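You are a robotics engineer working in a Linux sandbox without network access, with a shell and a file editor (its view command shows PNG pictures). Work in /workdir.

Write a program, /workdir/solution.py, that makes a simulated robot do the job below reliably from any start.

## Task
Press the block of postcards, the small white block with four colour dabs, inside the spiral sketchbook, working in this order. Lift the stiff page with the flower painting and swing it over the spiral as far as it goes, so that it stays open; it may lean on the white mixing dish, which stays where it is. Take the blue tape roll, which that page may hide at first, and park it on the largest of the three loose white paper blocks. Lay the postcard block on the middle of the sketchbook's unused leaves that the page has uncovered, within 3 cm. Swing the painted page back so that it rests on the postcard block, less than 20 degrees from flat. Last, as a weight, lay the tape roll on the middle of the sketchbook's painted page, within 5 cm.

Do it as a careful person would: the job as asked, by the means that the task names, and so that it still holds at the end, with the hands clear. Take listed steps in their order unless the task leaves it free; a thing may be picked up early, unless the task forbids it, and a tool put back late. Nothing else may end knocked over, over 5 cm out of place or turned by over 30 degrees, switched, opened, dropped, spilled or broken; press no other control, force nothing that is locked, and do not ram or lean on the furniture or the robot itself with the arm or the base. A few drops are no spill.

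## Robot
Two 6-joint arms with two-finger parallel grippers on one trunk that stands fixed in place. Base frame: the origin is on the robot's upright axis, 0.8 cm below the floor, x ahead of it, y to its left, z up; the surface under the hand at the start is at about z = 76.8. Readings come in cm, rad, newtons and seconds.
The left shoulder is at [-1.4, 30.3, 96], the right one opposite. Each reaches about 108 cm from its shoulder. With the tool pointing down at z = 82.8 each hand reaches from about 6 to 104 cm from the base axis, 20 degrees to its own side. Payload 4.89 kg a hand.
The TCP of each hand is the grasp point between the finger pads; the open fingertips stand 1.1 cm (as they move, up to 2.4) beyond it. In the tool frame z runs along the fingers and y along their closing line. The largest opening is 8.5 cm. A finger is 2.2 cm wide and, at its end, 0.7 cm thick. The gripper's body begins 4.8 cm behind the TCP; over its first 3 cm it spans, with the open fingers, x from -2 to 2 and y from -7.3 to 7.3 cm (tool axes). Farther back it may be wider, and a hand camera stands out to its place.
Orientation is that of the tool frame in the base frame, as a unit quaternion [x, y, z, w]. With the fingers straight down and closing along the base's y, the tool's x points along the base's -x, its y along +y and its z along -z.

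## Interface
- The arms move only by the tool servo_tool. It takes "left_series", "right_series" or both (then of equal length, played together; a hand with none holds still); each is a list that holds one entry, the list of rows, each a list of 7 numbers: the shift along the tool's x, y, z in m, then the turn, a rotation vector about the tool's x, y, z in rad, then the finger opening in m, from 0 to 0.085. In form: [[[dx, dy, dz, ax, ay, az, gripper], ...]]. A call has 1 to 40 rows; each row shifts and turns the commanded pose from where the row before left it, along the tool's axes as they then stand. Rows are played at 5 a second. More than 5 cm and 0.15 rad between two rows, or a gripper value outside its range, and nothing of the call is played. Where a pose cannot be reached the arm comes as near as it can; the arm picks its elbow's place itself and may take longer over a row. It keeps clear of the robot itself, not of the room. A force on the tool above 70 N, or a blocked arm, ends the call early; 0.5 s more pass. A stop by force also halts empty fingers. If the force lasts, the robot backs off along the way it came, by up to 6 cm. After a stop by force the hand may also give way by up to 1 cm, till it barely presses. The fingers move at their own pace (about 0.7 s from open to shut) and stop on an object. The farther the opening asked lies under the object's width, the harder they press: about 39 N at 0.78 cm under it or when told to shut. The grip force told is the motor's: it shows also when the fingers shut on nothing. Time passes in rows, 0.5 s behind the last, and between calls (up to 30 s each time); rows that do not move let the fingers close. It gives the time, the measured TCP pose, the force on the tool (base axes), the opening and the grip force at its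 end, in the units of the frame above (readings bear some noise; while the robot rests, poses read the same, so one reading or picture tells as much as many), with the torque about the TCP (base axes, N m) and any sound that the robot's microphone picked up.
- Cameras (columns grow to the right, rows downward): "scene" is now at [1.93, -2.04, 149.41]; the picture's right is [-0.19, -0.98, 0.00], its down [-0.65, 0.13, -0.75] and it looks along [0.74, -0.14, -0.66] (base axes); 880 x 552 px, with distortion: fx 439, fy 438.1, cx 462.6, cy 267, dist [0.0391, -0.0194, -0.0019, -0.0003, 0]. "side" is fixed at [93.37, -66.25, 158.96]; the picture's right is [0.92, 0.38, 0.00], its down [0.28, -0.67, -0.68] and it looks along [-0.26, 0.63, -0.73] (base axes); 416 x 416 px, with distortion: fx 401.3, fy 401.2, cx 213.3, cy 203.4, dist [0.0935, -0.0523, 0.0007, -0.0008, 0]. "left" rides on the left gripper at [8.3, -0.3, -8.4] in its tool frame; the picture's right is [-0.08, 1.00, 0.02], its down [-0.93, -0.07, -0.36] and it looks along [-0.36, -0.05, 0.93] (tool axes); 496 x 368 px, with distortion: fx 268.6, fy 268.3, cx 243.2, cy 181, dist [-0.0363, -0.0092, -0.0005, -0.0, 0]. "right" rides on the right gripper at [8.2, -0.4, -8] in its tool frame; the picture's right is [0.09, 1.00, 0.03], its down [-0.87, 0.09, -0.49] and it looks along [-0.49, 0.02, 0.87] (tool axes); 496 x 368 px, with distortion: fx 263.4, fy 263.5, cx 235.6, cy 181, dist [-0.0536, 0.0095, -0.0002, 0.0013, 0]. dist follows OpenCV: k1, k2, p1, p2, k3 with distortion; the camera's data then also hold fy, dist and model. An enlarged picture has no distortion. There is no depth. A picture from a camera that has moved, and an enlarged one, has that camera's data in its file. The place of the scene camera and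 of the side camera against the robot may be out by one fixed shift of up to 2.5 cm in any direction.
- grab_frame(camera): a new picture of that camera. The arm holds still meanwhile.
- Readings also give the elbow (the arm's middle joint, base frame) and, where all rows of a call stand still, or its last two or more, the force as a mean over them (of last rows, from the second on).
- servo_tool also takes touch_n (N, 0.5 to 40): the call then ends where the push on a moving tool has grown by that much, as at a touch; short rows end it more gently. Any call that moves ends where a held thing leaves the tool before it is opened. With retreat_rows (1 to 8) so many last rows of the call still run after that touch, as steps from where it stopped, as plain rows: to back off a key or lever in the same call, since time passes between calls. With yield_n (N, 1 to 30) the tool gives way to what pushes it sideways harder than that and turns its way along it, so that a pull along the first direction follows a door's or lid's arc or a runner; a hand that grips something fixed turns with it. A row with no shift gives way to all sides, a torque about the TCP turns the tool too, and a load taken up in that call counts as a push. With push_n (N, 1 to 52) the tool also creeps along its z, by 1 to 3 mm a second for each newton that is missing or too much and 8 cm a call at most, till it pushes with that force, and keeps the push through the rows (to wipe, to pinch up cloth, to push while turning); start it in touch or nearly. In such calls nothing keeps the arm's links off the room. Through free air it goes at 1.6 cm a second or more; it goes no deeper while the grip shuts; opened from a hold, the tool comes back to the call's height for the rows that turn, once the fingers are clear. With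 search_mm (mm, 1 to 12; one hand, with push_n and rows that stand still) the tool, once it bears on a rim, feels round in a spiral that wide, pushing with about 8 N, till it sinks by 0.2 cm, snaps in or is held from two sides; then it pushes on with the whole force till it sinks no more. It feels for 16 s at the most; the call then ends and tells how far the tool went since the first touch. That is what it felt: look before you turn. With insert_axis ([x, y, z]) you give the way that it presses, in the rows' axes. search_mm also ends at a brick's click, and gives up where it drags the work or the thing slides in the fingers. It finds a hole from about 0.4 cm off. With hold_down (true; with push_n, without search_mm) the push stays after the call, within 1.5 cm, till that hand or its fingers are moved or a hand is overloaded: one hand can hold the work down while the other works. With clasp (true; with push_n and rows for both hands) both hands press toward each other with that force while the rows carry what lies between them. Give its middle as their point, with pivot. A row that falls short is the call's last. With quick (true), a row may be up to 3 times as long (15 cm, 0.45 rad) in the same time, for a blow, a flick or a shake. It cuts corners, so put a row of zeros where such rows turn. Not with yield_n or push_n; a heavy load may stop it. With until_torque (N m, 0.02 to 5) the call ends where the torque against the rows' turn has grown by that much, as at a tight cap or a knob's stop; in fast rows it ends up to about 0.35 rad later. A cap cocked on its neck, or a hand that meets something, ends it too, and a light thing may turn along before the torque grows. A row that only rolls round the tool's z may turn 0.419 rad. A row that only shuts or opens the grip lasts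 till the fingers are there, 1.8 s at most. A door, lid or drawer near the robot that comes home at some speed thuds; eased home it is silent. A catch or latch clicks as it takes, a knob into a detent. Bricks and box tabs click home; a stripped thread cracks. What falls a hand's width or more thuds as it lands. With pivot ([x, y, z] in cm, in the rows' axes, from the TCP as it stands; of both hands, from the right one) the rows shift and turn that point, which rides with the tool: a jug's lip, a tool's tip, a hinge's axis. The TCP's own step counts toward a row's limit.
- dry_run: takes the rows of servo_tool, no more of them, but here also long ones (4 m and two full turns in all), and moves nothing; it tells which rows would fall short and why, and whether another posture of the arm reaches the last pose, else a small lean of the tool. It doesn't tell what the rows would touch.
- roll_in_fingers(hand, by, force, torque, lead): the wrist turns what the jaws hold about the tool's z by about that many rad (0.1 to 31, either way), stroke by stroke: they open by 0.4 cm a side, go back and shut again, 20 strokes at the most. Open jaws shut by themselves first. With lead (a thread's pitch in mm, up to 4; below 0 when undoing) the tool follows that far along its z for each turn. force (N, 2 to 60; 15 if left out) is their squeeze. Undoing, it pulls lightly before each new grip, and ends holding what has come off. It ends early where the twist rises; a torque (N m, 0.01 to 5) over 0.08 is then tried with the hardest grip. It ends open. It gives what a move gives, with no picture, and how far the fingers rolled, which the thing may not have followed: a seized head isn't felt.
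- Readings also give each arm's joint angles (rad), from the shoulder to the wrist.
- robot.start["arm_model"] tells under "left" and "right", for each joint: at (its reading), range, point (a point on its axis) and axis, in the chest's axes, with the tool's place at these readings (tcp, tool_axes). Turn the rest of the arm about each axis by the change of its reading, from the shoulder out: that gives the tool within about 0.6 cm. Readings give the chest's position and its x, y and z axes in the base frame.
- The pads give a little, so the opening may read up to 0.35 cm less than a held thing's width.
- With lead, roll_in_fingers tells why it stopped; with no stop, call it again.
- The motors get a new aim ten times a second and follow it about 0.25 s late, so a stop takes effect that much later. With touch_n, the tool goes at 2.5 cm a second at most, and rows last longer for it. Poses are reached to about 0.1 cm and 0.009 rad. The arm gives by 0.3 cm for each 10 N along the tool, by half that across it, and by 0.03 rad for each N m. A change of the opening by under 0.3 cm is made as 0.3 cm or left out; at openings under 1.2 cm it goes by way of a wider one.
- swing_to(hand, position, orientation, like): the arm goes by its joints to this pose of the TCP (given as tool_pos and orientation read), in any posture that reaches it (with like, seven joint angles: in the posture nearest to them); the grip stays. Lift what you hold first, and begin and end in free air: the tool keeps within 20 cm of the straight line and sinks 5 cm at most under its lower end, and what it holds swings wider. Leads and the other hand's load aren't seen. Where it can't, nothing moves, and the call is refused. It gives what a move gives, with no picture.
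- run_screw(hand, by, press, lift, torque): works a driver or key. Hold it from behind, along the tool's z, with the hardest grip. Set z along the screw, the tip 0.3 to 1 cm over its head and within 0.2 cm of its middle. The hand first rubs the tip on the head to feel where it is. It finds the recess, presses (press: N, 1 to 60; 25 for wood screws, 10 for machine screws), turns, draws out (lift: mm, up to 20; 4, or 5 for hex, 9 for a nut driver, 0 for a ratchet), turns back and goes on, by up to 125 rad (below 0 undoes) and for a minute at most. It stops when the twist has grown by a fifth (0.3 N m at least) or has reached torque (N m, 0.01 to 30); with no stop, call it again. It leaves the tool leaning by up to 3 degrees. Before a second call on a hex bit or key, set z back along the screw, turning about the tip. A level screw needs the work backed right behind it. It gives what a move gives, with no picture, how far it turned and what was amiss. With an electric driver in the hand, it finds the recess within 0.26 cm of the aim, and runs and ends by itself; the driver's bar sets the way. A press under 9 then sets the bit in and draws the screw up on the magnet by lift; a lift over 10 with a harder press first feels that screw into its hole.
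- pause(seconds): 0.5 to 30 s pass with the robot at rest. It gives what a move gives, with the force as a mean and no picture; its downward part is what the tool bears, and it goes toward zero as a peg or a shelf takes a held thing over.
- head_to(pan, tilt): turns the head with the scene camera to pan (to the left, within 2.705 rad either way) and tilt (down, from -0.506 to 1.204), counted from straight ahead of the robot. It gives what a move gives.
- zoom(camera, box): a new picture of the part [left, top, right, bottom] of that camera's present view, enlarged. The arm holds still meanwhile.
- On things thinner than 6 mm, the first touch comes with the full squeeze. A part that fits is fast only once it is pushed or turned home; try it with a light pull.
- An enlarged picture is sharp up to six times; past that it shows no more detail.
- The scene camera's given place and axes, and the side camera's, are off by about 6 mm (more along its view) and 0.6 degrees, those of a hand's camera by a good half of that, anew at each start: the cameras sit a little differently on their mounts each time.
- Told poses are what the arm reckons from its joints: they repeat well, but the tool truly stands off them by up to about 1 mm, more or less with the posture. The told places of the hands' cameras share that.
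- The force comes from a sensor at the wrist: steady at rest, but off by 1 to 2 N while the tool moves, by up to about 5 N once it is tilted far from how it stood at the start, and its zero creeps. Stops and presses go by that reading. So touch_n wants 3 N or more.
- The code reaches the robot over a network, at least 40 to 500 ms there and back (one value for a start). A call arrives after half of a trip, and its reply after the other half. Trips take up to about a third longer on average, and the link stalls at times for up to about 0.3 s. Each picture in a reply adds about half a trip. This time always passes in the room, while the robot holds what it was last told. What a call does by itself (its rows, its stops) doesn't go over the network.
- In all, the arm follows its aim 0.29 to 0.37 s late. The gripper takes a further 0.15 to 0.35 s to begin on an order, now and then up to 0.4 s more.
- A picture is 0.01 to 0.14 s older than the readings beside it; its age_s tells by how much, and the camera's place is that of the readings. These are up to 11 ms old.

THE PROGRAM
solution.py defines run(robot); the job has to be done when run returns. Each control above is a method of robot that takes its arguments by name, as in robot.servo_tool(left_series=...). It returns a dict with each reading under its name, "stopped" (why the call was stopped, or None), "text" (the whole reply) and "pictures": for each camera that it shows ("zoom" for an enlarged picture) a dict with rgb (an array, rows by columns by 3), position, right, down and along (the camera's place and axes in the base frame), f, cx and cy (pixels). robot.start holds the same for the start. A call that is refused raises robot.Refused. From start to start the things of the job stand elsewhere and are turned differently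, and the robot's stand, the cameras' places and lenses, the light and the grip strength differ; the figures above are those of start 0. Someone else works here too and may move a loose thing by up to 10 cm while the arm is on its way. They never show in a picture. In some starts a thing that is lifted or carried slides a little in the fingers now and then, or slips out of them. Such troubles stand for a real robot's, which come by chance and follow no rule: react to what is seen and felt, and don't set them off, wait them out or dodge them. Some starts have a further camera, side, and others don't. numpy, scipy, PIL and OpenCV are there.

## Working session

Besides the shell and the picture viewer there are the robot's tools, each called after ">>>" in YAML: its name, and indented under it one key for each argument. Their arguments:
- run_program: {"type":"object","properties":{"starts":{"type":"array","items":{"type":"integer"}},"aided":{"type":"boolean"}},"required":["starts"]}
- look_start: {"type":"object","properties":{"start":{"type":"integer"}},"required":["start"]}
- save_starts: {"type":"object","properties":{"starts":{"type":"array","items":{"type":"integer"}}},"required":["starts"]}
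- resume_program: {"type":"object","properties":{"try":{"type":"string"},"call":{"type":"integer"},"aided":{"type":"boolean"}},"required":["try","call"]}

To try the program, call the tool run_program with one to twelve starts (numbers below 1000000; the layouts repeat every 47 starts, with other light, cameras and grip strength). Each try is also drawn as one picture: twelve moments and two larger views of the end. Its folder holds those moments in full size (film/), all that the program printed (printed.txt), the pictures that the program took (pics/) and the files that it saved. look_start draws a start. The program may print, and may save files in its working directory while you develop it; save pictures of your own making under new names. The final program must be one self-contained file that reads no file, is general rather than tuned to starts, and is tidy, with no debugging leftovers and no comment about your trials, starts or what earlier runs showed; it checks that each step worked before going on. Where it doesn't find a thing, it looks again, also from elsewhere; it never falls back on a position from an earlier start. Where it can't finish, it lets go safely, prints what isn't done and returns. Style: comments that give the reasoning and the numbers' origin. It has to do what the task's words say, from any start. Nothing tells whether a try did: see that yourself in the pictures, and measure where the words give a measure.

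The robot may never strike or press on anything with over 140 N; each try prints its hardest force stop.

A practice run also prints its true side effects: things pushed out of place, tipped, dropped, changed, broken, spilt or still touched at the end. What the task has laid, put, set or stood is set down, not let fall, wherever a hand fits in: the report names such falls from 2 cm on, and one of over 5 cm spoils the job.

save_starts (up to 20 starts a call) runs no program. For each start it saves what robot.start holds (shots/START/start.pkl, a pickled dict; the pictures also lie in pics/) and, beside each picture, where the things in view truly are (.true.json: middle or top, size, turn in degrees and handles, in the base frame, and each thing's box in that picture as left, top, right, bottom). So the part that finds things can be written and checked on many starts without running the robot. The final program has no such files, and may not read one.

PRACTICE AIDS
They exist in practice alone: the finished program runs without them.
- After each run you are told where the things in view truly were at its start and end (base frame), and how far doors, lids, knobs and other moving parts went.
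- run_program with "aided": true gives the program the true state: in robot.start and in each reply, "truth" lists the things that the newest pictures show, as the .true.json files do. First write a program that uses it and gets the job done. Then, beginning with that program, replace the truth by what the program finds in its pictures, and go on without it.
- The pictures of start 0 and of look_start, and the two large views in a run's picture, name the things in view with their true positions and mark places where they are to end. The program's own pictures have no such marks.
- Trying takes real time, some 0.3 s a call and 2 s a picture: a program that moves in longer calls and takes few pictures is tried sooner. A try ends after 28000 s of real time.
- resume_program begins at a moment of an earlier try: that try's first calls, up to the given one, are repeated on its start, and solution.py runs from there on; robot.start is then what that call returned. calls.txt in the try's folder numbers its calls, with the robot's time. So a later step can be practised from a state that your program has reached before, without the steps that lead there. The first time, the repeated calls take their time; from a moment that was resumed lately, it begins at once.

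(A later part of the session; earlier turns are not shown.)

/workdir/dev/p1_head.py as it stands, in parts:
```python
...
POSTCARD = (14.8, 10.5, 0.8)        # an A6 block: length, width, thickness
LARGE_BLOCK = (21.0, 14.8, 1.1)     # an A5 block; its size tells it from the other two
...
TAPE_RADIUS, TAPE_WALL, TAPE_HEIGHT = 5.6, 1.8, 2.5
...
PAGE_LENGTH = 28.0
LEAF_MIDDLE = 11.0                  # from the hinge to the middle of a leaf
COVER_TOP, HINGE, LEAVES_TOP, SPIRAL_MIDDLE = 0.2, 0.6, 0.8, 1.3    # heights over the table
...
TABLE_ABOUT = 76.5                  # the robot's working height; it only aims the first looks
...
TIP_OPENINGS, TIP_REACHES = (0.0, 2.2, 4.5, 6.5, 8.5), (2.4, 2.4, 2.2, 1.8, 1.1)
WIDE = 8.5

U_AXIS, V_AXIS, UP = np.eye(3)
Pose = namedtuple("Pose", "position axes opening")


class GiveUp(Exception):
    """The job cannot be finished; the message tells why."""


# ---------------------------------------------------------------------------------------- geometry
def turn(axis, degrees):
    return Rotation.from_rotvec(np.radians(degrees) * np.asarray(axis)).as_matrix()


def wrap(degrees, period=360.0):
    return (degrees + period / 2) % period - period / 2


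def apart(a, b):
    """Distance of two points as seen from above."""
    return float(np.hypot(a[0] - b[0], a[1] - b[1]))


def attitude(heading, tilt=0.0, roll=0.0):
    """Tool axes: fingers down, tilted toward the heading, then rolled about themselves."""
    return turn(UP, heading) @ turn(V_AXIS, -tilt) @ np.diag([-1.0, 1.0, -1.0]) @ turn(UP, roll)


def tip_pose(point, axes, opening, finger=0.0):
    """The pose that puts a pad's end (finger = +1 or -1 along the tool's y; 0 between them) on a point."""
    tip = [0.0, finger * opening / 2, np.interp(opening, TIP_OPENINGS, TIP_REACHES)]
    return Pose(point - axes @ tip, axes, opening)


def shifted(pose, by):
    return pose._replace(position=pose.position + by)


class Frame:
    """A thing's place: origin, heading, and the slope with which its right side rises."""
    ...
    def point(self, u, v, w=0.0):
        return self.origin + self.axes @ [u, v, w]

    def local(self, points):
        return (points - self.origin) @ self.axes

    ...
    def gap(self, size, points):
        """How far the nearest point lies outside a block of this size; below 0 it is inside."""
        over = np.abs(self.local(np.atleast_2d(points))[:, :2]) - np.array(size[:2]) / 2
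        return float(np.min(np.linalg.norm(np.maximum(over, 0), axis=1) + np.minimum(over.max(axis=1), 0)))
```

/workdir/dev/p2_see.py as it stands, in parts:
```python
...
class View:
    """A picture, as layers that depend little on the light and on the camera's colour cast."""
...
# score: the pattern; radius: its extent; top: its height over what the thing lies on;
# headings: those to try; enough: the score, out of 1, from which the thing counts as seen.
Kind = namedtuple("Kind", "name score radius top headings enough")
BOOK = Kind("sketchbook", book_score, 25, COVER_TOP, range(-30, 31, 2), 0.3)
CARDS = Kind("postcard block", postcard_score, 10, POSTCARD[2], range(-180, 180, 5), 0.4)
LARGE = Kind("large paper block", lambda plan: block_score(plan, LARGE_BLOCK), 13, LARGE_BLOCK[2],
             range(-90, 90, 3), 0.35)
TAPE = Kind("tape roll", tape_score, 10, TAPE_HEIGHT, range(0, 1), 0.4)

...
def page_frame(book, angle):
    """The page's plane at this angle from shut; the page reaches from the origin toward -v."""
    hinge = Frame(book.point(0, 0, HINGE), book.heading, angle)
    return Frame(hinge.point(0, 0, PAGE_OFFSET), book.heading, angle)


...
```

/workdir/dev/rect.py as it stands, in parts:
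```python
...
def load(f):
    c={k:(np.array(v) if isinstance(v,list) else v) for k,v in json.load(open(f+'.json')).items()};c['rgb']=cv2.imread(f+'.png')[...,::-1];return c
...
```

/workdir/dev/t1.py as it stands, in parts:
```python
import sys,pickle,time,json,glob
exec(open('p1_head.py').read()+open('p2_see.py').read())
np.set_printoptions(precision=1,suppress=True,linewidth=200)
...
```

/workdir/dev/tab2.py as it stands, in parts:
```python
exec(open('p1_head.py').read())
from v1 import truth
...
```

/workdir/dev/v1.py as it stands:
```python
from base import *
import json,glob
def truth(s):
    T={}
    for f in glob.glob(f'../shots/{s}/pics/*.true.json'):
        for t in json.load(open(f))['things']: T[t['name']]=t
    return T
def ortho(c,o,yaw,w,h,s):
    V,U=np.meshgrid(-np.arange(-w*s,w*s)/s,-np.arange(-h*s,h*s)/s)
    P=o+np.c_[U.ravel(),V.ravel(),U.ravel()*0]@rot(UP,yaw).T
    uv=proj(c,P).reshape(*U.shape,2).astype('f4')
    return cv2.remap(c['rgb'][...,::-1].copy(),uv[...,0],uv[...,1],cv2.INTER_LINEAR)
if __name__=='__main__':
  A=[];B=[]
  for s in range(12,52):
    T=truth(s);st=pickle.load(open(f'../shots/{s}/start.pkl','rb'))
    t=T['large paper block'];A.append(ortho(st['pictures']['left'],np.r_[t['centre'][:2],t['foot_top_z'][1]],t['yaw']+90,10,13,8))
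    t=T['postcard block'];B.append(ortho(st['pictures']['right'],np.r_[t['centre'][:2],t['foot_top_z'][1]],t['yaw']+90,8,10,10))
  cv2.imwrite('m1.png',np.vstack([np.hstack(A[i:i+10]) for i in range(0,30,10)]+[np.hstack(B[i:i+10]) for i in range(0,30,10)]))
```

```bash
cd /workdir/dev; cat > p3_arm.py <<'E'

# ------------------------------------------------------------------------------------------ moving

class Arm:
    """One arm: its readings, its reach, its camera, and moves that are given in the base frame."""

    JOINTS = [0, 1, 3, 4, 5, 6]     # the model lists seven, of which the third is locked

    def __init__(self, robot, hand):
        self.robot, self.hand = robot, hand
        self.model = {key: np.array(value) for key, value in robot.start["arm_model"][hand].items()}
        self.chest = np.array(robot.start["chest position"])
        self.shoulder = self.chest + self.model["point"][0]
        # At rest the hand hangs before its shoulder, out of the other arm's way and the head's view.
        self.rest = Pose(self.shoulder * [1, 1.15, 1] + [34, 0, 18], attitude(0), WIDE)
        self.read(robot.start)
        self.asked = WIDE
        self.level = False          # whether the wrist is flipped for work with level fingers
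        self.eye = (robot.start["pictures"][hand]["position"] - self.position) @ self.axes

    def read(self, reply):
        self.position = np.array(reply[f"{self.hand}_tool_pos"])
        self.axes = Rotation.from_quat(reply[f"{self.hand}_orientation"]).as_matrix()
        self.opening = reply[f"{self.hand}_opening"]
        return reply

    @property
    def pose(self):
        return Pose(self.position, self.axes, self.asked)

    @property
    def tips(self):
        return self.position + self.axes[:, 2] * np.interp(self.opening, TIP_OPENINGS, TIP_REACHES)

    def forward(self, angles):
        """The tool's position and axes at these joint angles, and a point and direction of each joint."""
        model = self.model
        turned, moved = np.eye(3), self.chest
        points, directions = [], []
        for joint in self.JOINTS:
            points.append(turned @ model["point"][joint] + moved)
            directions.append(turned @ model["axis"][joint])
            step = turn(directions[-1], np.degrees(angles[joint] - model["at"][joint]))
            turned, moved = step @ turned, step @ (moved - points[-1]) + points[-1]
        return turned @ model["tcp"] + moved, turned @ model["tool_axes"].T, np.array(points), np.array(directions)

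    def solve(self, pose, posture):
        """Joint angles near a posture that reach the pose (damped least squares), or None."""
        angles = np.array(posture)
        lever = 30.0                # weighs a turn in rad against a shift in cm
        for _ in range(60):
            position, axes, points, directions = self.forward(angles)
            error = np.r_[pose.position - position, lever * Rotation.from_matrix(pose.axes @ axes.T).as_rotvec()]
            if np.linalg.norm(error) < 0.05:
                return angles if ELBOW_RANGE[0] < angles[3] < ELBOW_RANGE[1] else None
            jacobian = np.vstack([np.cross(directions, position - points).T, lever * directions.T])
            step = jacobian.T @ np.linalg.solve(jacobian @ jacobian.T + np.eye(6), error)
            angles[self.JOINTS] += step * min(1.0, 0.3 / np.abs(step).max())
            angles = np.clip(angles, *self.model["range"].T)
        return None

    def reaches(self, poses, posture=HANGING):
        return all(self.solve(pose, posture) is not None for pose in poses)

    def easiest(self, point, poses_at):
        """The most upright tool axes for work at a point with which all of poses_at(axes) are in reach."""
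        bearing = np.degrees(np.arctan2(*(point - self.shoulder)[1::-1]))
        for axes in [attitude(0)] + [attitude(bearing, tilt) for tilt in (15, 25, 35, 45)]:
            if self.reaches(poses_at(axes)):
                return axes
        raise Mishap("the work is out of reach")

    def move(self, *poses, step=4.0, **options):
        """Go straight from pose to pose in rows of at most `step` cm.  Returns why it stopped, or None."""
        position, axes, rows = self.position, self.axes, []
        for pose in poses:
            shift = pose.position - position
            twist = Rotation.from_matrix(axes.T @ pose.axes).as_rotvec()
            count = int(max(np.linalg.norm(shift) / step, np.linalg.norm(twist) / 0.12)) + 1
            for _ in range(count):
                rows.append(np.r_[shift @ axes / count / 100, twist / count, pose.opening / 100].tolist())
                axes = axes @ Rotation.from_rotvec(twist / count).as_matrix()
            position = pose.position
        self.asked = poses[-1].opening
        for first in range(0, len(rows), 40):
            series = {f"{self.hand}_series": [rows[first:first + 40]]}
            stopped = self.read(self.robot.servo_tool(**series, **options))["stopped"]
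            if stopped:
                return stopped
        return None

    def go(self, *poses, **options):
        """A move that has to arrive."""
        stopped = self.move(*poses, **options)
        if stopped:
            raise Mishap(f"the {self.hand} hand was stopped ({stopped})")
        if np.linalg.norm(poses[-1].position - self.position) > 1.5:
            raise Mishap(f"the {self.hand} hand fell short")

    def travel(self, pose, height):
        """Go to a pose, crossing the table no lower than this height."""
        over = [shifted(end, max(height - end.position[2], 0) * UP) for end in (self.pose, pose)]
        self.go(*over, pose)

    def feel_down(self, depth):
        """Sink until something is touched, by `depth` at most.  Returns whether it was."""
        return bool(self.move(shifted(self.pose, -depth * UP), step=0.25, touch_n=4))

    def grip(self, opening):
        self.move(self.pose._replace(opening=opening))

    def flip(self, level):
        """Change the wrist's posture, high over the table and in front of the shoulder."""
        if level == self.level:
            return
        place = self.shoulder * [1, 0.5, 1] + [52, 0, 14]
        hanging, lying = (Pose(place, axes, self.asked) for axes in (attitude(0), attitude(0, 70, -90)))
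        before, after, posture = (hanging, lying, LEVEL) if level else (lying, hanging, HANGING)
        self.travel(before, place[2] - 15)
        self.read(self.robot.swing_to(hand=self.hand, position=place.tolist(),
                                      orientation=Rotation.from_matrix(after.axes).as_quat().tolist(),
                                      like=self.solve(after, posture).tolist()))
        self.level = level

    def look_pose(self, point, distance, axes):
        """The pose that shows a point in the middle of the part of the picture that the fingers leave free."""
        sight = turn(V_AXIS, -17) @ UP
        return Pose(point - axes @ (self.eye + distance * sight), axes, WIDE)

    def view(self):
        """A new view of the hand's camera, with the fingers masked."""
        half = self.opening / 2
        outline = [(half - 0.4, 2.8), (half + 1.6, 2.8), (half - 0.4, -4.0), (7.8, -4.0)]
        fingers = [self.position + np.array([[x, side * y, z] for x in (-1.8, 1.8) for y, z in outline]) @ self.axes.T
                   for side in (-1, 1)]
        return View(self.robot.grab_frame(camera=self.hand)["pictures"][self.hand], fingers)

E
cat > p4_job.py <<'E'

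# ----------------------------------------------------------------------------------- hands on things

def fork_pose(book, angle, opening=None):
    """The jaws round the page's near edge, with the page at this angle lying on the lower finger.

    The fingers slant in at 45 degrees, 2 cm deep and 18 cm from the hinge.  A flat page crosses the gap
    aslant and needs it wide; near upright the gap is narrow, so that the page has no room to flop over.
    """
    axes = attitude(book.heading, 45, np.clip(90 - angle, -80, 80))
    edge = page_frame(book, angle).point(-PAGE_LENGTH / 2, -18.0)
    opening = opening or 3.0 + 4.0 * abs(np.cos(np.radians(angle)))
    return tip_pose(edge + 2.8 * axes[:, 2], axes, opening, finger=-np.clip((90 - angle) / 25, -1, 1))


def wall_pose(place, axes, opening):
    """The jaws astride the right wall of a roll that lies at this place, the tips just clear of the ground."""
    axes = place.axes @ turn(UP, -place.heading) @ axes
    wall = place.point(0, 0, 1.0) - (TAPE_RADIUS - TAPE_WALL / 2) * axes[:, 1]
    return tip_pose(wall, axes, TAPE_WALL)._replace(opening=opening)


def lip_pose(side, u, w, pitch, opening):
    """Fingers one over the other, sloping down by pitch, the lower tip at (u, w) from a block's near side."""
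    return tip_pose(side.point(u, 0, w), attitude(side.heading, 90 - pitch, -90), opening, finger=1)


def hook_poses(side, depth):
    """Down in front of an overhanging block, in under it, and up until the hand is clear of the table.

    The first two are steep to keep the wrist off the robot's own shoulder.
    """
    return [lip_pose(side, -1.0, 10.0, 38, 4.5), lip_pose(side, -2.2, -1.5, 38, 4.5),
            lip_pose(side, depth - 0.4, -1.5, 22, 4.5), lip_pose(side, depth, 2.0, 22, 3.5)]


def near_side(cards, heading):
    """The frame on the block's side that faces against a heading, and that side's distance from the middle."""
    quarters = round(wrap(cards.heading - heading) / 90)
    half = POSTCARD[quarters % 2] / 2
    facing = Frame(cards.origin, wrap(cards.heading - 90 * quarters))
    return Frame(facing.point(-half, 0), facing.heading), half


# ----------------------------------------------------------------------------------------- the job

class Job:
    """Each step looks first and acts only if its goal doesn't hold yet, so running it again is its check."""

    def __init__(self, robot):
        self.robot = robot
        self.left, self.right = Arm(robot, "left"), Arm(robot, "right")
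        self.table = TABLE_ABOUT
        self.edge = None
        self.places = {}            # for each kind of thing, where it was last seen or put

    # Looking

    def retire(self, arm):
        arm.flip(level=False)
        if np.linalg.norm(arm.position - arm.rest.position) > 1.0:
            arm.travel(arm.rest, self.table + CRUISE)

    def overview(self):
        """The working part of the table through the head's camera, with both arms out of the way."""
        self.retire(self.left)
        self.retire(self.right)
        self.robot.head_to(pan=0.0, tilt=0.83)
        lens = self.robot.start["pictures"]["scene"]
        middle, half = np.array([lens["cx"], lens["cy"]]), lens["f"] * np.array([0.56, 0.35])
        box = np.r_[middle - half, middle + half].astype(int).tolist()
        return View(self.robot.zoom(camera="scene", box=box)["pictures"]["zoom"])

    def look(self, point, distance, axes=None):
        """A view of a point through the right hand's camera."""
        arm = self.right
        self.retire(self.left)
        arm.flip(level=False)
        if axes is None:
            axes = arm.easiest(point, lambda axes: [arm.look_pose(point, distance, axes)])
        arm.travel(arm.look_pose(point, distance, axes), self.table + CRUISE)
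        return arm.view()

    def leads(self, kind):
        """Ever wider looks for a thing; each gives a rough place, or None."""
        last = self.places.get(kind)
        if last:
            yield last
            yield find(self.look(last.origin, 48), kind, last.origin, 25)
        middle = np.array([76.0, 0.0, self.table])      # of what the arms can reach together
        yield find(self.overview(), kind, middle, 45)
        for offset in ((-14, -16, 0), (14, -16, 0), (14, 16, 0), (-14, 16, 0)):
            yield find(self.look(middle + offset, 55), kind, middle + offset, 30)

    def locate(self, kind):
        """A thing's place, from a close look with the thing in the middle of the picture."""
        for place in self.leads(kind):
            for _ in range(3):
                if place is None:
                    break
                aim = place.origin
                self.view = self.look(aim, kind.distance, attitude(place.heading, 28) if kind is BOOK else None)
                place = find(self.view, kind, aim, 13)
                if place and apart(place.origin, aim) < kind.distance / 10:
                    self.places[kind] = place
                    return place
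        raise GiveUp(f"the {kind.name} is nowhere to be seen")

    def page_angle(self):
        book = self.locate(BOOK)
        angle = find_page_angle(self.view, book)
        if angle is None:
            angle = find_page_angle(self.look(book.origin, 45, attitude(book.heading, 40)), book)
        if angle is None:
            raise Mishap("the page's edge doesn't show")
        return angle

    def survey(self):
        """Find the things roughly, then the table's height by a light touch on the large block."""
        view = self.overview()
        for kind in (BOOK, LARGE, CARDS):
            self.places[kind] = find(view, kind, np.array([76.0, 0.0, self.table]), 45)
        arm = self.right
        block = self.locate(LARGE)
        arm.go(tip_pose(block.point(0, 0, LARGE_BLOCK[2] + 3.0), attitude(0), 4.5))
        if not arm.feel_down(7.0):
            raise Mishap("nothing was felt where the table should be")
        touched = arm.tips
        if self.locate(LARGE).gap(LARGE_BLOCK, touched) > -1.0:
            raise Mishap("the large block was not under the fingers")
        self.table = touched[2] - LARGE_BLOCK[2]
        for place in filter(None, self.places.values()):
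            place.origin[2] = self.table
        book = self.locate(BOOK)
        self.places[TAPE] = Frame(book.point(0, -LEAF_MIDDLE, LEAVES_TOP))
        return True

    # The page

    def turn_page(self, start, end):
        """Carry the page round its hinge and let it slide off the finger onto what it is to rest on."""
        book = self.places[BOOK]
        back = -5.0 * book.axes[:, 0]
        # Starting 3 degrees early puts the page's edge midway between the fingertips.
        first = start - np.sign(end - start) * 3
        arc = [fork_pose(book, angle) for angle in np.linspace(first, end, int(abs(end - first) / 5) + 2)]
        # Wide open at the end, the upper finger cannot press a page that has come to rest early.
        arc[-1] = fork_pose(book, end, WIDE)
        arm, other = (self.right, self.left) if self.right.reaches(arc[::3] + arc[-1:]) else (self.left, self.right)
        self.retire(other)
        arm.travel(shifted(arc[0], back), self.table + CRUISE)
        arm.go(arc[0], step=1.0, touch_n=8)
        try:
            arm.go(*arc)
        finally:
            arm.move(shifted(arm.pose, back), step=0.5)

    def open_page(self):
        angle = self.page_angle()
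        if angle > 135:
            return True
        self.turn_page(angle, 160)

    def close_page(self):
        angle = self.page_angle()
        if angle < 20:
            return True
        self.turn_page(angle, 10)

    # The tape roll

    def bring_tape(self, goal):
        """Lay the roll on the goal's frame, unless it lies there already."""
        arm, book = self.right, self.places[BOOK]
        tape = self.locate(TAPE)
        if apart(tape.origin, goal.origin) < 2.5:
            return True
        farther = max(tape.origin, goal.origin, key=lambda point: apart(point, arm.shoulder))
        axes = arm.easiest(farther, lambda axes: [shifted(wall_pose(place, axes, 0), 6 * UP) for place in (tape, goal)])
        grasp = wall_pose(tape, axes, 5.5)
        arm.go(shifted(grasp, 4 * UP))
        arm.go(grasp, step=0.5, touch_n=5)
        arm.grip(0)
        self.check_hold(TAPE, TAPE_WALL)

        # Carried low, so that a slip does no harm, and round the near end of the spiral and the open page.
        height = max(tape.origin[2], goal.origin[2]) + 1.6
        corners = [Frame(book.point(min(u, -PAGE_LENGTH / 2 - TAPE_RADIUS - 3), v, w), place.heading, place.slope)
                   for place in (tape, goal) for u, v, w in [book.local(place.origin)]]
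        way = [shifted(wall_pose(place, axes, 0), (height - place.origin[2]) * UP) for place in (tape, *corners, goal)]
        try:
            arm.go(way[0], step=0.8)
            arm.go(*way[1:], step=2.5)
            self.check_hold(TAPE, TAPE_WALL)
        finally:
            self.places[TAPE] = Frame(np.r_[(arm.tips + TAPE_RADIUS * arm.axes[:, 1])[:2], goal.origin[2]])
        arm.feel_down(height - goal.origin[2] + 1.5)
        arm.grip(4.5)
        arm.go(shifted(arm.pose, 4 * UP), step=1.5)

    def check_hold(self, kind, thickness):
        if abs(self.right.opening - thickness) > 0.5:
            raise Mishap(f"the {kind.name} is not in the fingers")

    def park_tape(self):
        block = self.locate(LARGE)
        return self.bring_tape(Frame(block.point(0, 0, LARGE_BLOCK[2])))

    def weigh_page(self):
        angle = self.page_angle()
        page = page_frame(self.places[BOOK], angle)
        return self.bring_tape(Frame(page.point(0, -LEAF_MIDDLE), page.heading, angle))

    # The postcard block

    def slide(self, cards, goal):
        """One stroke toward the goal, with two fingertips on the block's top.

        The block creeps back under the fingers, so it may fall short but never overshoots.
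        """
        arm = self.right
        shift = (goal - cards.origin) * [1, 1, 0]
        shift *= min(1.0, 14.0 / np.linalg.norm(shift), 8.0 / max(abs(shift @ cards.axes[:, 1]), 1.0))
        # Pressing beyond the middle keeps the fingers over the table when the block overhangs.
        spot = cards.point(0, 0, POSTCARD[2] + 1.5) + 2.0 * self.edge.axes[:, 0] - 0.1 * shift
        axes = arm.easiest(spot, lambda axes: [tip_pose(point, axes, 4.0) for point in (spot, spot + shift)])
        arm.go(tip_pose(spot, axes, 4.0))
        if not arm.feel_down(3.0):
            raise Mishap("the postcard block was not felt")
        arm.go(*[arm.pose] * 4, shifted(arm.pose, shift), step=0.7, push_n=10, insert_axis=(-UP @ axes).tolist())
        self.places[CARDS] = Frame(cards.origin + 0.9 * shift, cards.heading)

    def find_edge(self):
        """Look for the table's near edge, working from the block toward the robot."""
        near = Frame(self.places[CARDS].origin, self.places[BOOK].heading)
        for back in (14, 24, 4, 34):
            aim = Frame(near.point(-back, 0), near.heading)
            rough = find_table_edge(self.look(aim.origin, 45), aim, 15)
            # The last look is taken just as those at the block are, so that the camera's error cancels.
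            edge = rough and find_table_edge(self.look(rough.point(3, 0), CARDS.distance), rough, 3)
            if edge:
                return edge
        raise GiveUp("the table's edge is nowhere to be seen")

    def way_to_edge(self, cards):
        """Where to slide the block next: toward the nearest spot of the edge at which the hand gets under it."""
        edge, large = self.edge, self.places[LARGE]
        side, half = near_side(cards, edge.heading)
        u, v, _ = edge.local(cards.origin)
        outline = cards.outline(POSTCARD) - cards.origin
        room = min(1.5, large.gap(LARGE_BLOCK, cards.origin + outline) - 0.1)
        for aside in sorted(range(-24, 25, 2), key=abs):
            spot = edge.point((1 - OVERHANG) * half, v + aside)
            # Further left than this the wrist would meet the trunk.
            if spot[1] > -5 or not self.right.reaches(
                    hook_poses(Frame(side.origin + spot - cards.origin, side.heading), 3.2), LEVEL):
                continue
            for route in ([spot], [edge.point(u, v + aside), spot]):
                passed = np.vstack([np.linspace(a, b, 15) for a, b in zip([cards.origin] + route, route)])
                if min(large.gap(LARGE_BLOCK, point + outline) for point in passed) > room:
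                    return route[0]
        raise GiveUp("the postcard block has no free way to the table's edge")

    def overhang(self, cards):
        """Slide the block until its near end stands out over the table's edge."""
        for _ in range(10):
            goal = self.way_to_edge(cards)
            off = self.edge.local(goal) - self.edge.local(cards.origin)
            if abs(off[0]) < 0.6 and abs(off[1]) < 1.0:
                return cards
            self.slide(cards, goal)
            cards = self.locate(CARDS)
        raise Mishap("the postcard block does not slide")

    def pick_cards(self, cards):
        """Pinch the overhanging end.  Returns the distance from the lower fingertip to the block's middle."""
        arm = self.right
        side, half = near_side(cards, self.edge.heading)
        depth = OVERHANG * half - 1.3
        arm.flip(level=True)
        arm.go(hook_poses(side, depth)[0])
        now = find(arm.view(), CARDS, cards.origin, 6)
        if now is None or apart(now.origin, cards.origin) > 2.0:
            raise Mishap("the postcard block is no longer at the edge")
        # The hand's camera errs another way in this posture, so the mean of both looks is better than either.
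        side = Frame(side.origin + (now.origin - cards.origin) / 2, side.heading)
        _, before, under, raised = hook_poses(side, depth)
        arm.go(shifted(before, 4 * UP))
        arm.go(before, under, raised, step=0.5, touch_n=8)
        arm.grip(0)
        self.check_hold(CARDS, POSTCARD[2])
        return side, depth, half

    def carry_cards(self, side, depth, half):
        arm, book = self.right, self.places[BOOK]
        goal = Frame(book.point(-half - 0.4, -LEAF_MIDDLE, LEAVES_TOP), book.heading)
        start = side.point(half + 5, 0)
        passed = np.linspace(side.origin, goal.origin, 30)
        height = 5.4 if min(apart(point, self.places[TAPE].origin) for point in passed) > 12 else 8.4
        try:
            arm.go(lip_pose(side, depth + 4, height, 14, 0), step=1.0)
            arm.go(lip_pose(goal, depth, height - 0.4, 14, 0), step=2.0)
            self.check_hold(CARDS, POSTCARD[2])
        finally:
            self.places[CARDS] = Frame(np.r_[(arm.tips + (half - depth) * goal.axes[:, 0])[:2], self.table])
        # The far end touches down first; then the lower finger sinks and slips out from under the near end.
        arm.move(lip_pose(goal, depth, 4.0, 20, 0), step=0.5, touch_n=6)
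        arm.move(lip_pose(goal, depth, 2.4, 21, 3.0), step=0.5)
        arm.go(lip_pose(goal, depth - 0.4, 1.1, 28, 3.0), lip_pose(goal, -2.5, 1.1, 28, 3.0), step=0.5)
        self.places[CARDS] = Frame(goal.point(half, 0))

    def lay_cards(self):
        book = self.places[BOOK]
        middle = book.point(0, -LEAF_MIDDLE, LEAVES_TOP)
        cards = self.locate(CARDS)
        if apart(cards.origin, middle) < 1.8:
            return True
        if self.edge is None:
            self.edge = self.find_edge()
            cards = self.locate(CARDS)
        u, v, _ = book.local(cards.origin)
        if u > -PAGE_LENGTH / 2 - 3 and abs(v + LEAF_MIDDLE) < 10:
            self.slide(cards, middle)
        else:
            self.carry_cards(*self.pick_cards(self.overhang(cards)))

    # Keeping on

    def let_go(self):
        """Set down whatever is still held, open the fingers and lift them clear."""
        arm = self.right
        if arm.asked == 0:
            if arm.opening > 0.3:
                arm.feel_down(max(arm.tips[2] - self.table - 0.5, 0))
            arm.grip(4.5)
        if arm.level:
            arm.move(shifted(arm.pose, -5 * arm.axes[:, 2] * [1, 1, 0]), step=0.5)

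    def achieve(self, step):
        for _ in range(7):
            try:
                if step():
                    return
            except (Mishap, self.robot.Refused) as mishap:
                print(f"Once more, because {mishap}.")
                self.let_go()
        raise GiveUp("it did not work in seven attempts")


def run(robot):
    job = Job(robot)
    steps = [(job.survey, "finding the things"),
             (job.open_page, "opening the painted page"),
             (job.park_tape, "parking the tape roll on the large block"),
             (job.lay_cards, "laying the postcard block on the leaves"),
             (job.close_page, "swinging the page back"),
             (job.weigh_page, "laying the tape roll on the page")]
    try:
        while steps:
            job.achieve(steps[0][0])
            steps.pop(0)
        print("The postcard block is pressed in the sketchbook, under the tape roll.")
    except GiveUp as reason:
        print(f"Stopped: {reason}.  Not done: {', '.join(words for _, words in steps)}.")
        job.let_go()
    job.retire(job.right)
    job.retire(job.left)
E
python3 - <<'E'
import re
p=open('p1_head.py').read()
p=p.replace('''WIDE = 8.5
''','''WIDE = 8.5
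CRUISE = 16.0       # the TCP's height over the table on its way: the propped page stands 11 cm high
OVERHANG = 0.6      # the share of the postcard block's near half that may stand out without it tipping

# The arm's two postures, as rough joint angles in rad.  With level fingers the wrist has to be flipped,
# so that its joints stand over the hand and not in the table.
HANGING = (0.3, 0.3, 0.0, 1.4, 1.5, 1.57, 0.3)
LEVEL = (0.1, 0.5, 0.0, 1.8, 0.7, -1.57, 1.6)
ELBOW_RANGE = (0.3, 2.6)    # straighter leaves no reach to spare; more folded, the wrist meets the shoulder
''')
p=p.replace('''class GiveUp(Exception):''','''class Mishap(Exception):
    """An attempt went wrong and may be repeated; the message tells how."""


class GiveUp(Exception):''')
open('p1_head.py','w').write(p)
p=open('p2_see.py').read()
p=p.replace('''# headings: those to try; enough: the score, out of 1, from which the thing counts as seen.
Kind = namedtuple("Kind", "name score radius top headings enough")''','''# headings: those to try; enough: the score, out of 1, from which the thing counts as seen;
# distance: the least from which it fits into the hand's picture beside the fingers.
Kind = namedtuple("Kind", "name score radius top headings enough distance")''')
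p=p.replace("range(-30, 31, 2), 0.3)","range(-30, 31, 2), 0.3, 50)").replace("range(-180, 180, 5), 0.4)","range(-180, 180, 5), 0.4, 26)").replace("range(-90, 90, 3), 0.35)","range(-90, 90, 3), 0.35, 38)").replace("range(0, 1), 0.4)","range(0, 1), 0.4, 24)")
open('p2_see.py','w').write(p)
E
cat > wrap.py <<'E'

# ---- development wrapper: logs against the truth when aided ----
import pickle as _pickle
np.set_printoptions(precision=1, suppress=True, linewidth=200)
_T = {}
_LOG = []
_N = [0]
_VIEWS = []
def _say(*a):
    _LOG.append('%3d ' % _N[0] + ' '.join(str(x) for x in a))
class _Spy:
    def __init__(s, r):
        s._r = r; s.start = r.start; s.Refused = r.Refused; s._note(r.start)
    def _note(s, rep, name=''):
        for t in rep.get('truth') or []:
            o = _T.get(t['name'])
            if o and t['name'] in ('masking tape', 'large paper block', 'postcard block', 'sketchbook', 'painted page'):
                d = np.array(t['centre']) - o['centre']
                if np.linalg.norm(d) > .25:
                    _say('      ', t['name'], 'moved', d, 'to', t['centre'], {k: t[k] for k in ('now', 'yaw', 'tilt', 'foot_top_z') if k in t})
            _T[t['name']] = t
    def __getattr__(s, name):
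        f = getattr(s._r, name)
        def call(**kw):
            rep = f(**kw); _N[0] += 1
            if name in ('servo_tool', 'swing_to'):
                h = 'left' if 'left_series' in kw else 'right'
                _say('   ', name, h, 't', rep['time_s'], rep[h + '_tool_pos'], 'F', rep[h + '_force'], 'op', rep[h + '_opening'], {k: v for k, v in kw.items() if k in ('touch_n', 'push_n')}, rep['stopped'] or '', [v for k, v in rep.items() if 'sound' in k or 'hear' in k] or '')
            s._note(rep, name)
            return rep
        return call
_find, _best, _angle, _edge, _run, _achieve = find, best_match, find_page_angle, find_table_edge, run, Job.achieve
_S = [0]
def best_match(*a):
    r = _best(*a); _S[0] = r[0]; return r
def _keep(what, view, *args):
    _VIEWS.append((what, _N[0], view.camera, view.layers[..., 3].astype('u1'), args, dict(_T)))
def find(view, kind, near, reach):
    f = _find(view, kind, near, reach)
    _keep('find', view, kind.name, near.copy(), reach)
    name = {'tape roll': 'masking tape'}.get(kind.name, kind.name)
    t = _T.get(name); err = ''
    if f and t:
        c = _T['painted page']['pivot'] if kind is BOOK else t['centre']
        err = 'err %s %.1f' % ((f.origin - c)[:2], wrap(f.heading - t['yaw'] - 90, 180) * (kind is not TAPE))
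    _say('FIND', kind.name, 'reach', reach, 'score %.2f' % _S[0], f and f.origin, err)
    return f
def find_page_angle(view, book):
    a = _angle(view, book); _keep('angle', view, book.origin.copy(), book.heading)
    _say('ANGLE', a, 'true', _T.get('painted page', {}).get('now')); return a
def find_table_edge(view, near, reach):
    f = _edge(view, near, reach); _keep('edge', view, near.origin.copy(), near.heading, reach); e = ''
    if f and _T:
        b = Frame(_T['sketchbook']['centre'], _T['sketchbook']['yaw'] + 90); e = (b.local(f.origin), round(f.heading - b.heading, 1))
    _say('EDGE', f and f.origin, e); return f
def _ach(self, step):
    _say('STEP', step.__name__)
    _achieve(self, step)
    if step.__name__ == 'survey' and _T: _say('TABLE err %.2f' % (self.table - _T['sketchbook']['foot_top_z'][0]))
Job.achieve = _ach
_print = print
def print(*a):
    _say('SAYS', *a); _print(_N[0], *a)
def run(robot):
    try:
        _run(_Spy(robot))
    finally:
        open('log.txt', 'w').write('\n'.join(_LOG) + '\n')
        _pickle.dump(_VIEWS, open('views.pkl', 'wb'))
E
cat > mk.sh <<'E'
#!/bin/sh
cd /workdir/dev
if [ "$1" = final ]; then cat p1_head.py p2_see.py p3_arm.py p4_job.py > ../solution.py
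else cat p1_head.py p2_see.py p3_arm.py p4_job.py wrap.py > ../solution.py; fi
python3 -m py_compile ../solution.py && wc -l ../solution.py
E
chmod +x mk.sh; ./mk.sh
cat > t2.py <<'E'
import pickle,time
exec(open('../solution.py').read().split('# ---- development')[0])
from v1 import truth
np.set_printoptions(precision=1,suppress=True,linewidth=200)
class R: pass
for s in range(47):
    r=R();r.start=pickle.load(open(f'../shots/{s}/start.pkl','rb'));T=truth(s);t0=time.time()
    j=Job(r);zt=T['sketchbook']['foot_top_z'][0];j.table=zt
    F=lambda n:Frame(np.r_[T[n]['centre'][:2],T[n]['foot_top_z'][0]],T[n]['yaw']+90)
    book=Frame(np.r_[T['painted page']['pivot'][:2],zt],T['sketchbook']['yaw']+90)
    arc=[fork_pose(book,a) for a in range(10,165,15)]
    o=[s,j.right.reaches(arc),j.left.reaches(arc)]
    tape=F('masking tape');lg=F('large paper block');c=F('postcard block');a=j.right
    tl=lambda ax:round(np.degrees(np.arccos(-ax[2,2])))
    try:o.append(tl(a.easiest(tape.origin,lambda ax:[shifted(wall_pose(p,ax,0),8*UP) for p in(tape,lg)])))
    except Mishap:o.append(None)
    o.append([tl(a.easiest(p.origin,lambda ax:[a.look_pose(p.origin,d,ax)])) for p,d in((tape,24),(lg,38),(c,26),(tape,48))])
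    o.append(a.reaches([a.look_pose(book.origin,50,attitude(book.heading,28))]))
    j.edge=Frame(book.point(-47.6,0),book.heading);j.places[LARGE]=lg
    g=j.way_to_edge(c);o.append(j.edge.local(g)-j.edge.local(c.origin))
    print(*o,round(time.time()-t0,1))
E
python3 t2.py
```

```text
873 ../solution.py
0 True True 0 [15, 0, 0, 15] True [-10.8   4.    0. ] 0.1
1 True True 25 [15, 0, 0, 15] True [-18.7   0.    0. ] 0.1
2 True True 15 [15, 0, 0, 15] True [-7.8  0.   0. ] 0.1
3 True True 0 [15, 0, 0, 15] True [-19.   0.   0.] 0.0
4 True True 25 [15, 0, 0, 15] True [-8.3 -2.   0. ] 0.1
5 True True 15 [15, 15, 0, 15] True [-11.4   0.    0. ] 0.1
6 True True 15 [15, 0, 0, 15] True [-7.4  0.   0. ] 0.1
7 True True 0 [15, 0, 0, 15] True [-11.4   0.    0. ] 0.1
8 True True 25 [15, 0, 0, 15] True [-14.6  -0.    0. ] 0.1
9 True True 25 [15, 0, 0, 15] True [-11.3   0.    0. ] 0.1
10 True True 15 [15, 0, 0, 15] True [-21.4  -0.    0. ] 0.1
11 True True 0 [15, 0, 0, 15] True [-16.9  -0.    0. ] 0.1
12 True True 15 [15, 15, 0, 15] True [-13.2  -0.    0. ] 0.1
13 True False 0 [15, 0, 0, 15] True [-3.5 -0.   0. ] 0.0
14 True True 15 [15, 0, 0, 15] True [-7.3 -0.   0. ] 0.1
15 True True 15 [15, 0, 0, 15] True [-20.5   0.    0. ] 0.1
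16 True True 25 [25, 0, 0, 15] True [-3.1  0.   0. ] 0.1
17 True False 0 [15, 0, 0, 15] True [-21.  -0.   0.] 0.0
18 True True 0 [15, 0, 0, 15] True [-18.6   0.    0. ] 0.0
19 True True 0 [0, 0, 0, 15] True [-18.8   0.    0. ] 0.0
20 True False 15 [15, 0, 0, 15] True [-16.3  -0.    0. ] 0.0
21 True True 15 [15, 0, 0, 15] True [-6.9  0.   0. ] 0.1
22 True True 15 [15, 0, 0, 15] True [-17.3  -0.    0. ] 0.1
23 True True 15 [15, 0, 0, 15] True [-12.3   0.    0. ] 0.1
24 True True 0 [15, 0, 0, 15] True [-18.8  -0.    0. ] 0.0
25 True True 15 [15, 0, 0, 15] True [-10.   0.   0.] 0.1
26 True False 15 [15, 0, 0, 15] True [-16.5   0.    0. ] 0.1
27 True True 0 [15, 0, 0, 15] True [-21.3   0.    0. ] 0.0
28 True True 25 [15, 0, 0, 15] True [-8.5 -0.   0. ] 0.1
29 True True 15 [15, 0, 0, 15] True [-11.5  -0.    0. ] 0.1
30 True True 0 [15, 0, 0, 15] True [-16.8   0.    0. ] 0.1
31 True True 0 [15, 0, 0, 15] True [-18.4  -0.    0. ] 0.1
32 True True 25 [15, 0, 0, 15] True [-19.8   0.    0. ] 0.1
33 True True 25 [25, 0, 0, 15] True [-19.9  -0.    0. ] 0.1
34 True True 15 [15, 0, 0, 15] True [-15.5   0.    0. ] 0.1
35 True True 0 [15, 0, 0, 15] True [-9.3 -0.   0. ] 0.0
36 True True 15 [15, 0, 0, 15] True [-4.5  0.   0. ] 0.1
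37 True True 0 [15, 0, 0, 15] True [-5.3 -0.   0. ] 0.0
38 True True 15 [15, 0, 0, 15] True [-6. -0.  0.] 0.0
39 False True 35 [25, 0, 0, 15] True [-9.3 -0.   0. ] 0.1
40 True True 25 [25, 0, 0, 15] True [-6.7  0.   0. ] 0.1
41 True False 15 [15, 0, 0, 15] True [-10.3   0.    0. ] 0.1
42 True True 0 [0, 0, 0, 15] True [-5.7 -0.   0. ] 0.0
43 True True 15 [15, 0, 0, 15] True [-11.5   0.    0. ] 0.0
44 True True 25 [15, 0, 0, 15] True [-5.1 -0.   0. ] 0.1
45 True False 15 [15, 0, 0, 15] True [-4.  0.  0.] 0.0
46 True True 0 [0, 0, 0, 15] True [-20.2   0.    0. ] 0.0
```

>>> run_program:
  starts: [0]
  aided: true

```text
start 0: the program ran to its end; ended at 220 s after 112 calls; force stops 0; side effects: none; picture: runs/012_start0/film.png
truly, at the start (base frame, cm): painted page middle [93.2, -14.8, 82.9], turned to 28.2 degrees (shut 0.0, open 180.0); masking tape middle [93.0, -15.4, 78.9], turned -91.0 degrees; large paper block middle [62.2, 5.3, 77.4], turned -132.0 degrees; postcard block middle [59.3, -27.2, 77.2], turned -91.0 degrees; sketchbook middle [93.2, -15.9, 77.8], turned -90.0 degrees
truly, at the end (base frame, cm): painted page middle [93.1, 5.1, 81.3], turned to 158.1 degrees (shut 0.0, open 180.0); masking tape middle [85.5, -16.9, 78.9], turned -56.0 degrees; large paper block middle [62.2, 5.3, 77.4], turned -132.0 degrees; postcard block middle [59.3, -27.2, 77.2], turned -91.0 degrees; sketchbook middle [93.2, -15.9, 77.8], turned -90.0 degrees
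truly, parts that move: painted page turns from 0 (shut) to 180 (open) degrees: 28.2 at the start, 28.2 to 158.1 on the way, 158.1 at the end; sketchbook cover turns from 0 (shut) to 180 (open) degrees: 180 at the start, 180 to 180 on the way, 180 at the end
28 Once more, because the right hand was stopped (stopped in row 3 (right hand): the held thing left the tool; the commanded pose is now the measured one).
38 Once more, because the right hand was stopped (stopped in row 9 (right hand): the held thing left the tool; the commanded pose is now the measured one).
49 Once more, because the right hand was stopped (stopped in row 3 (right hand): the held thing left the tool; the commanded pose is now the measured one).
111 Stopped: it did not work in seven attempts.  Not done: parking the tape roll on the large block, laying the postcard block on the leaves, swinging the page back, laying the tape roll on the page.
```

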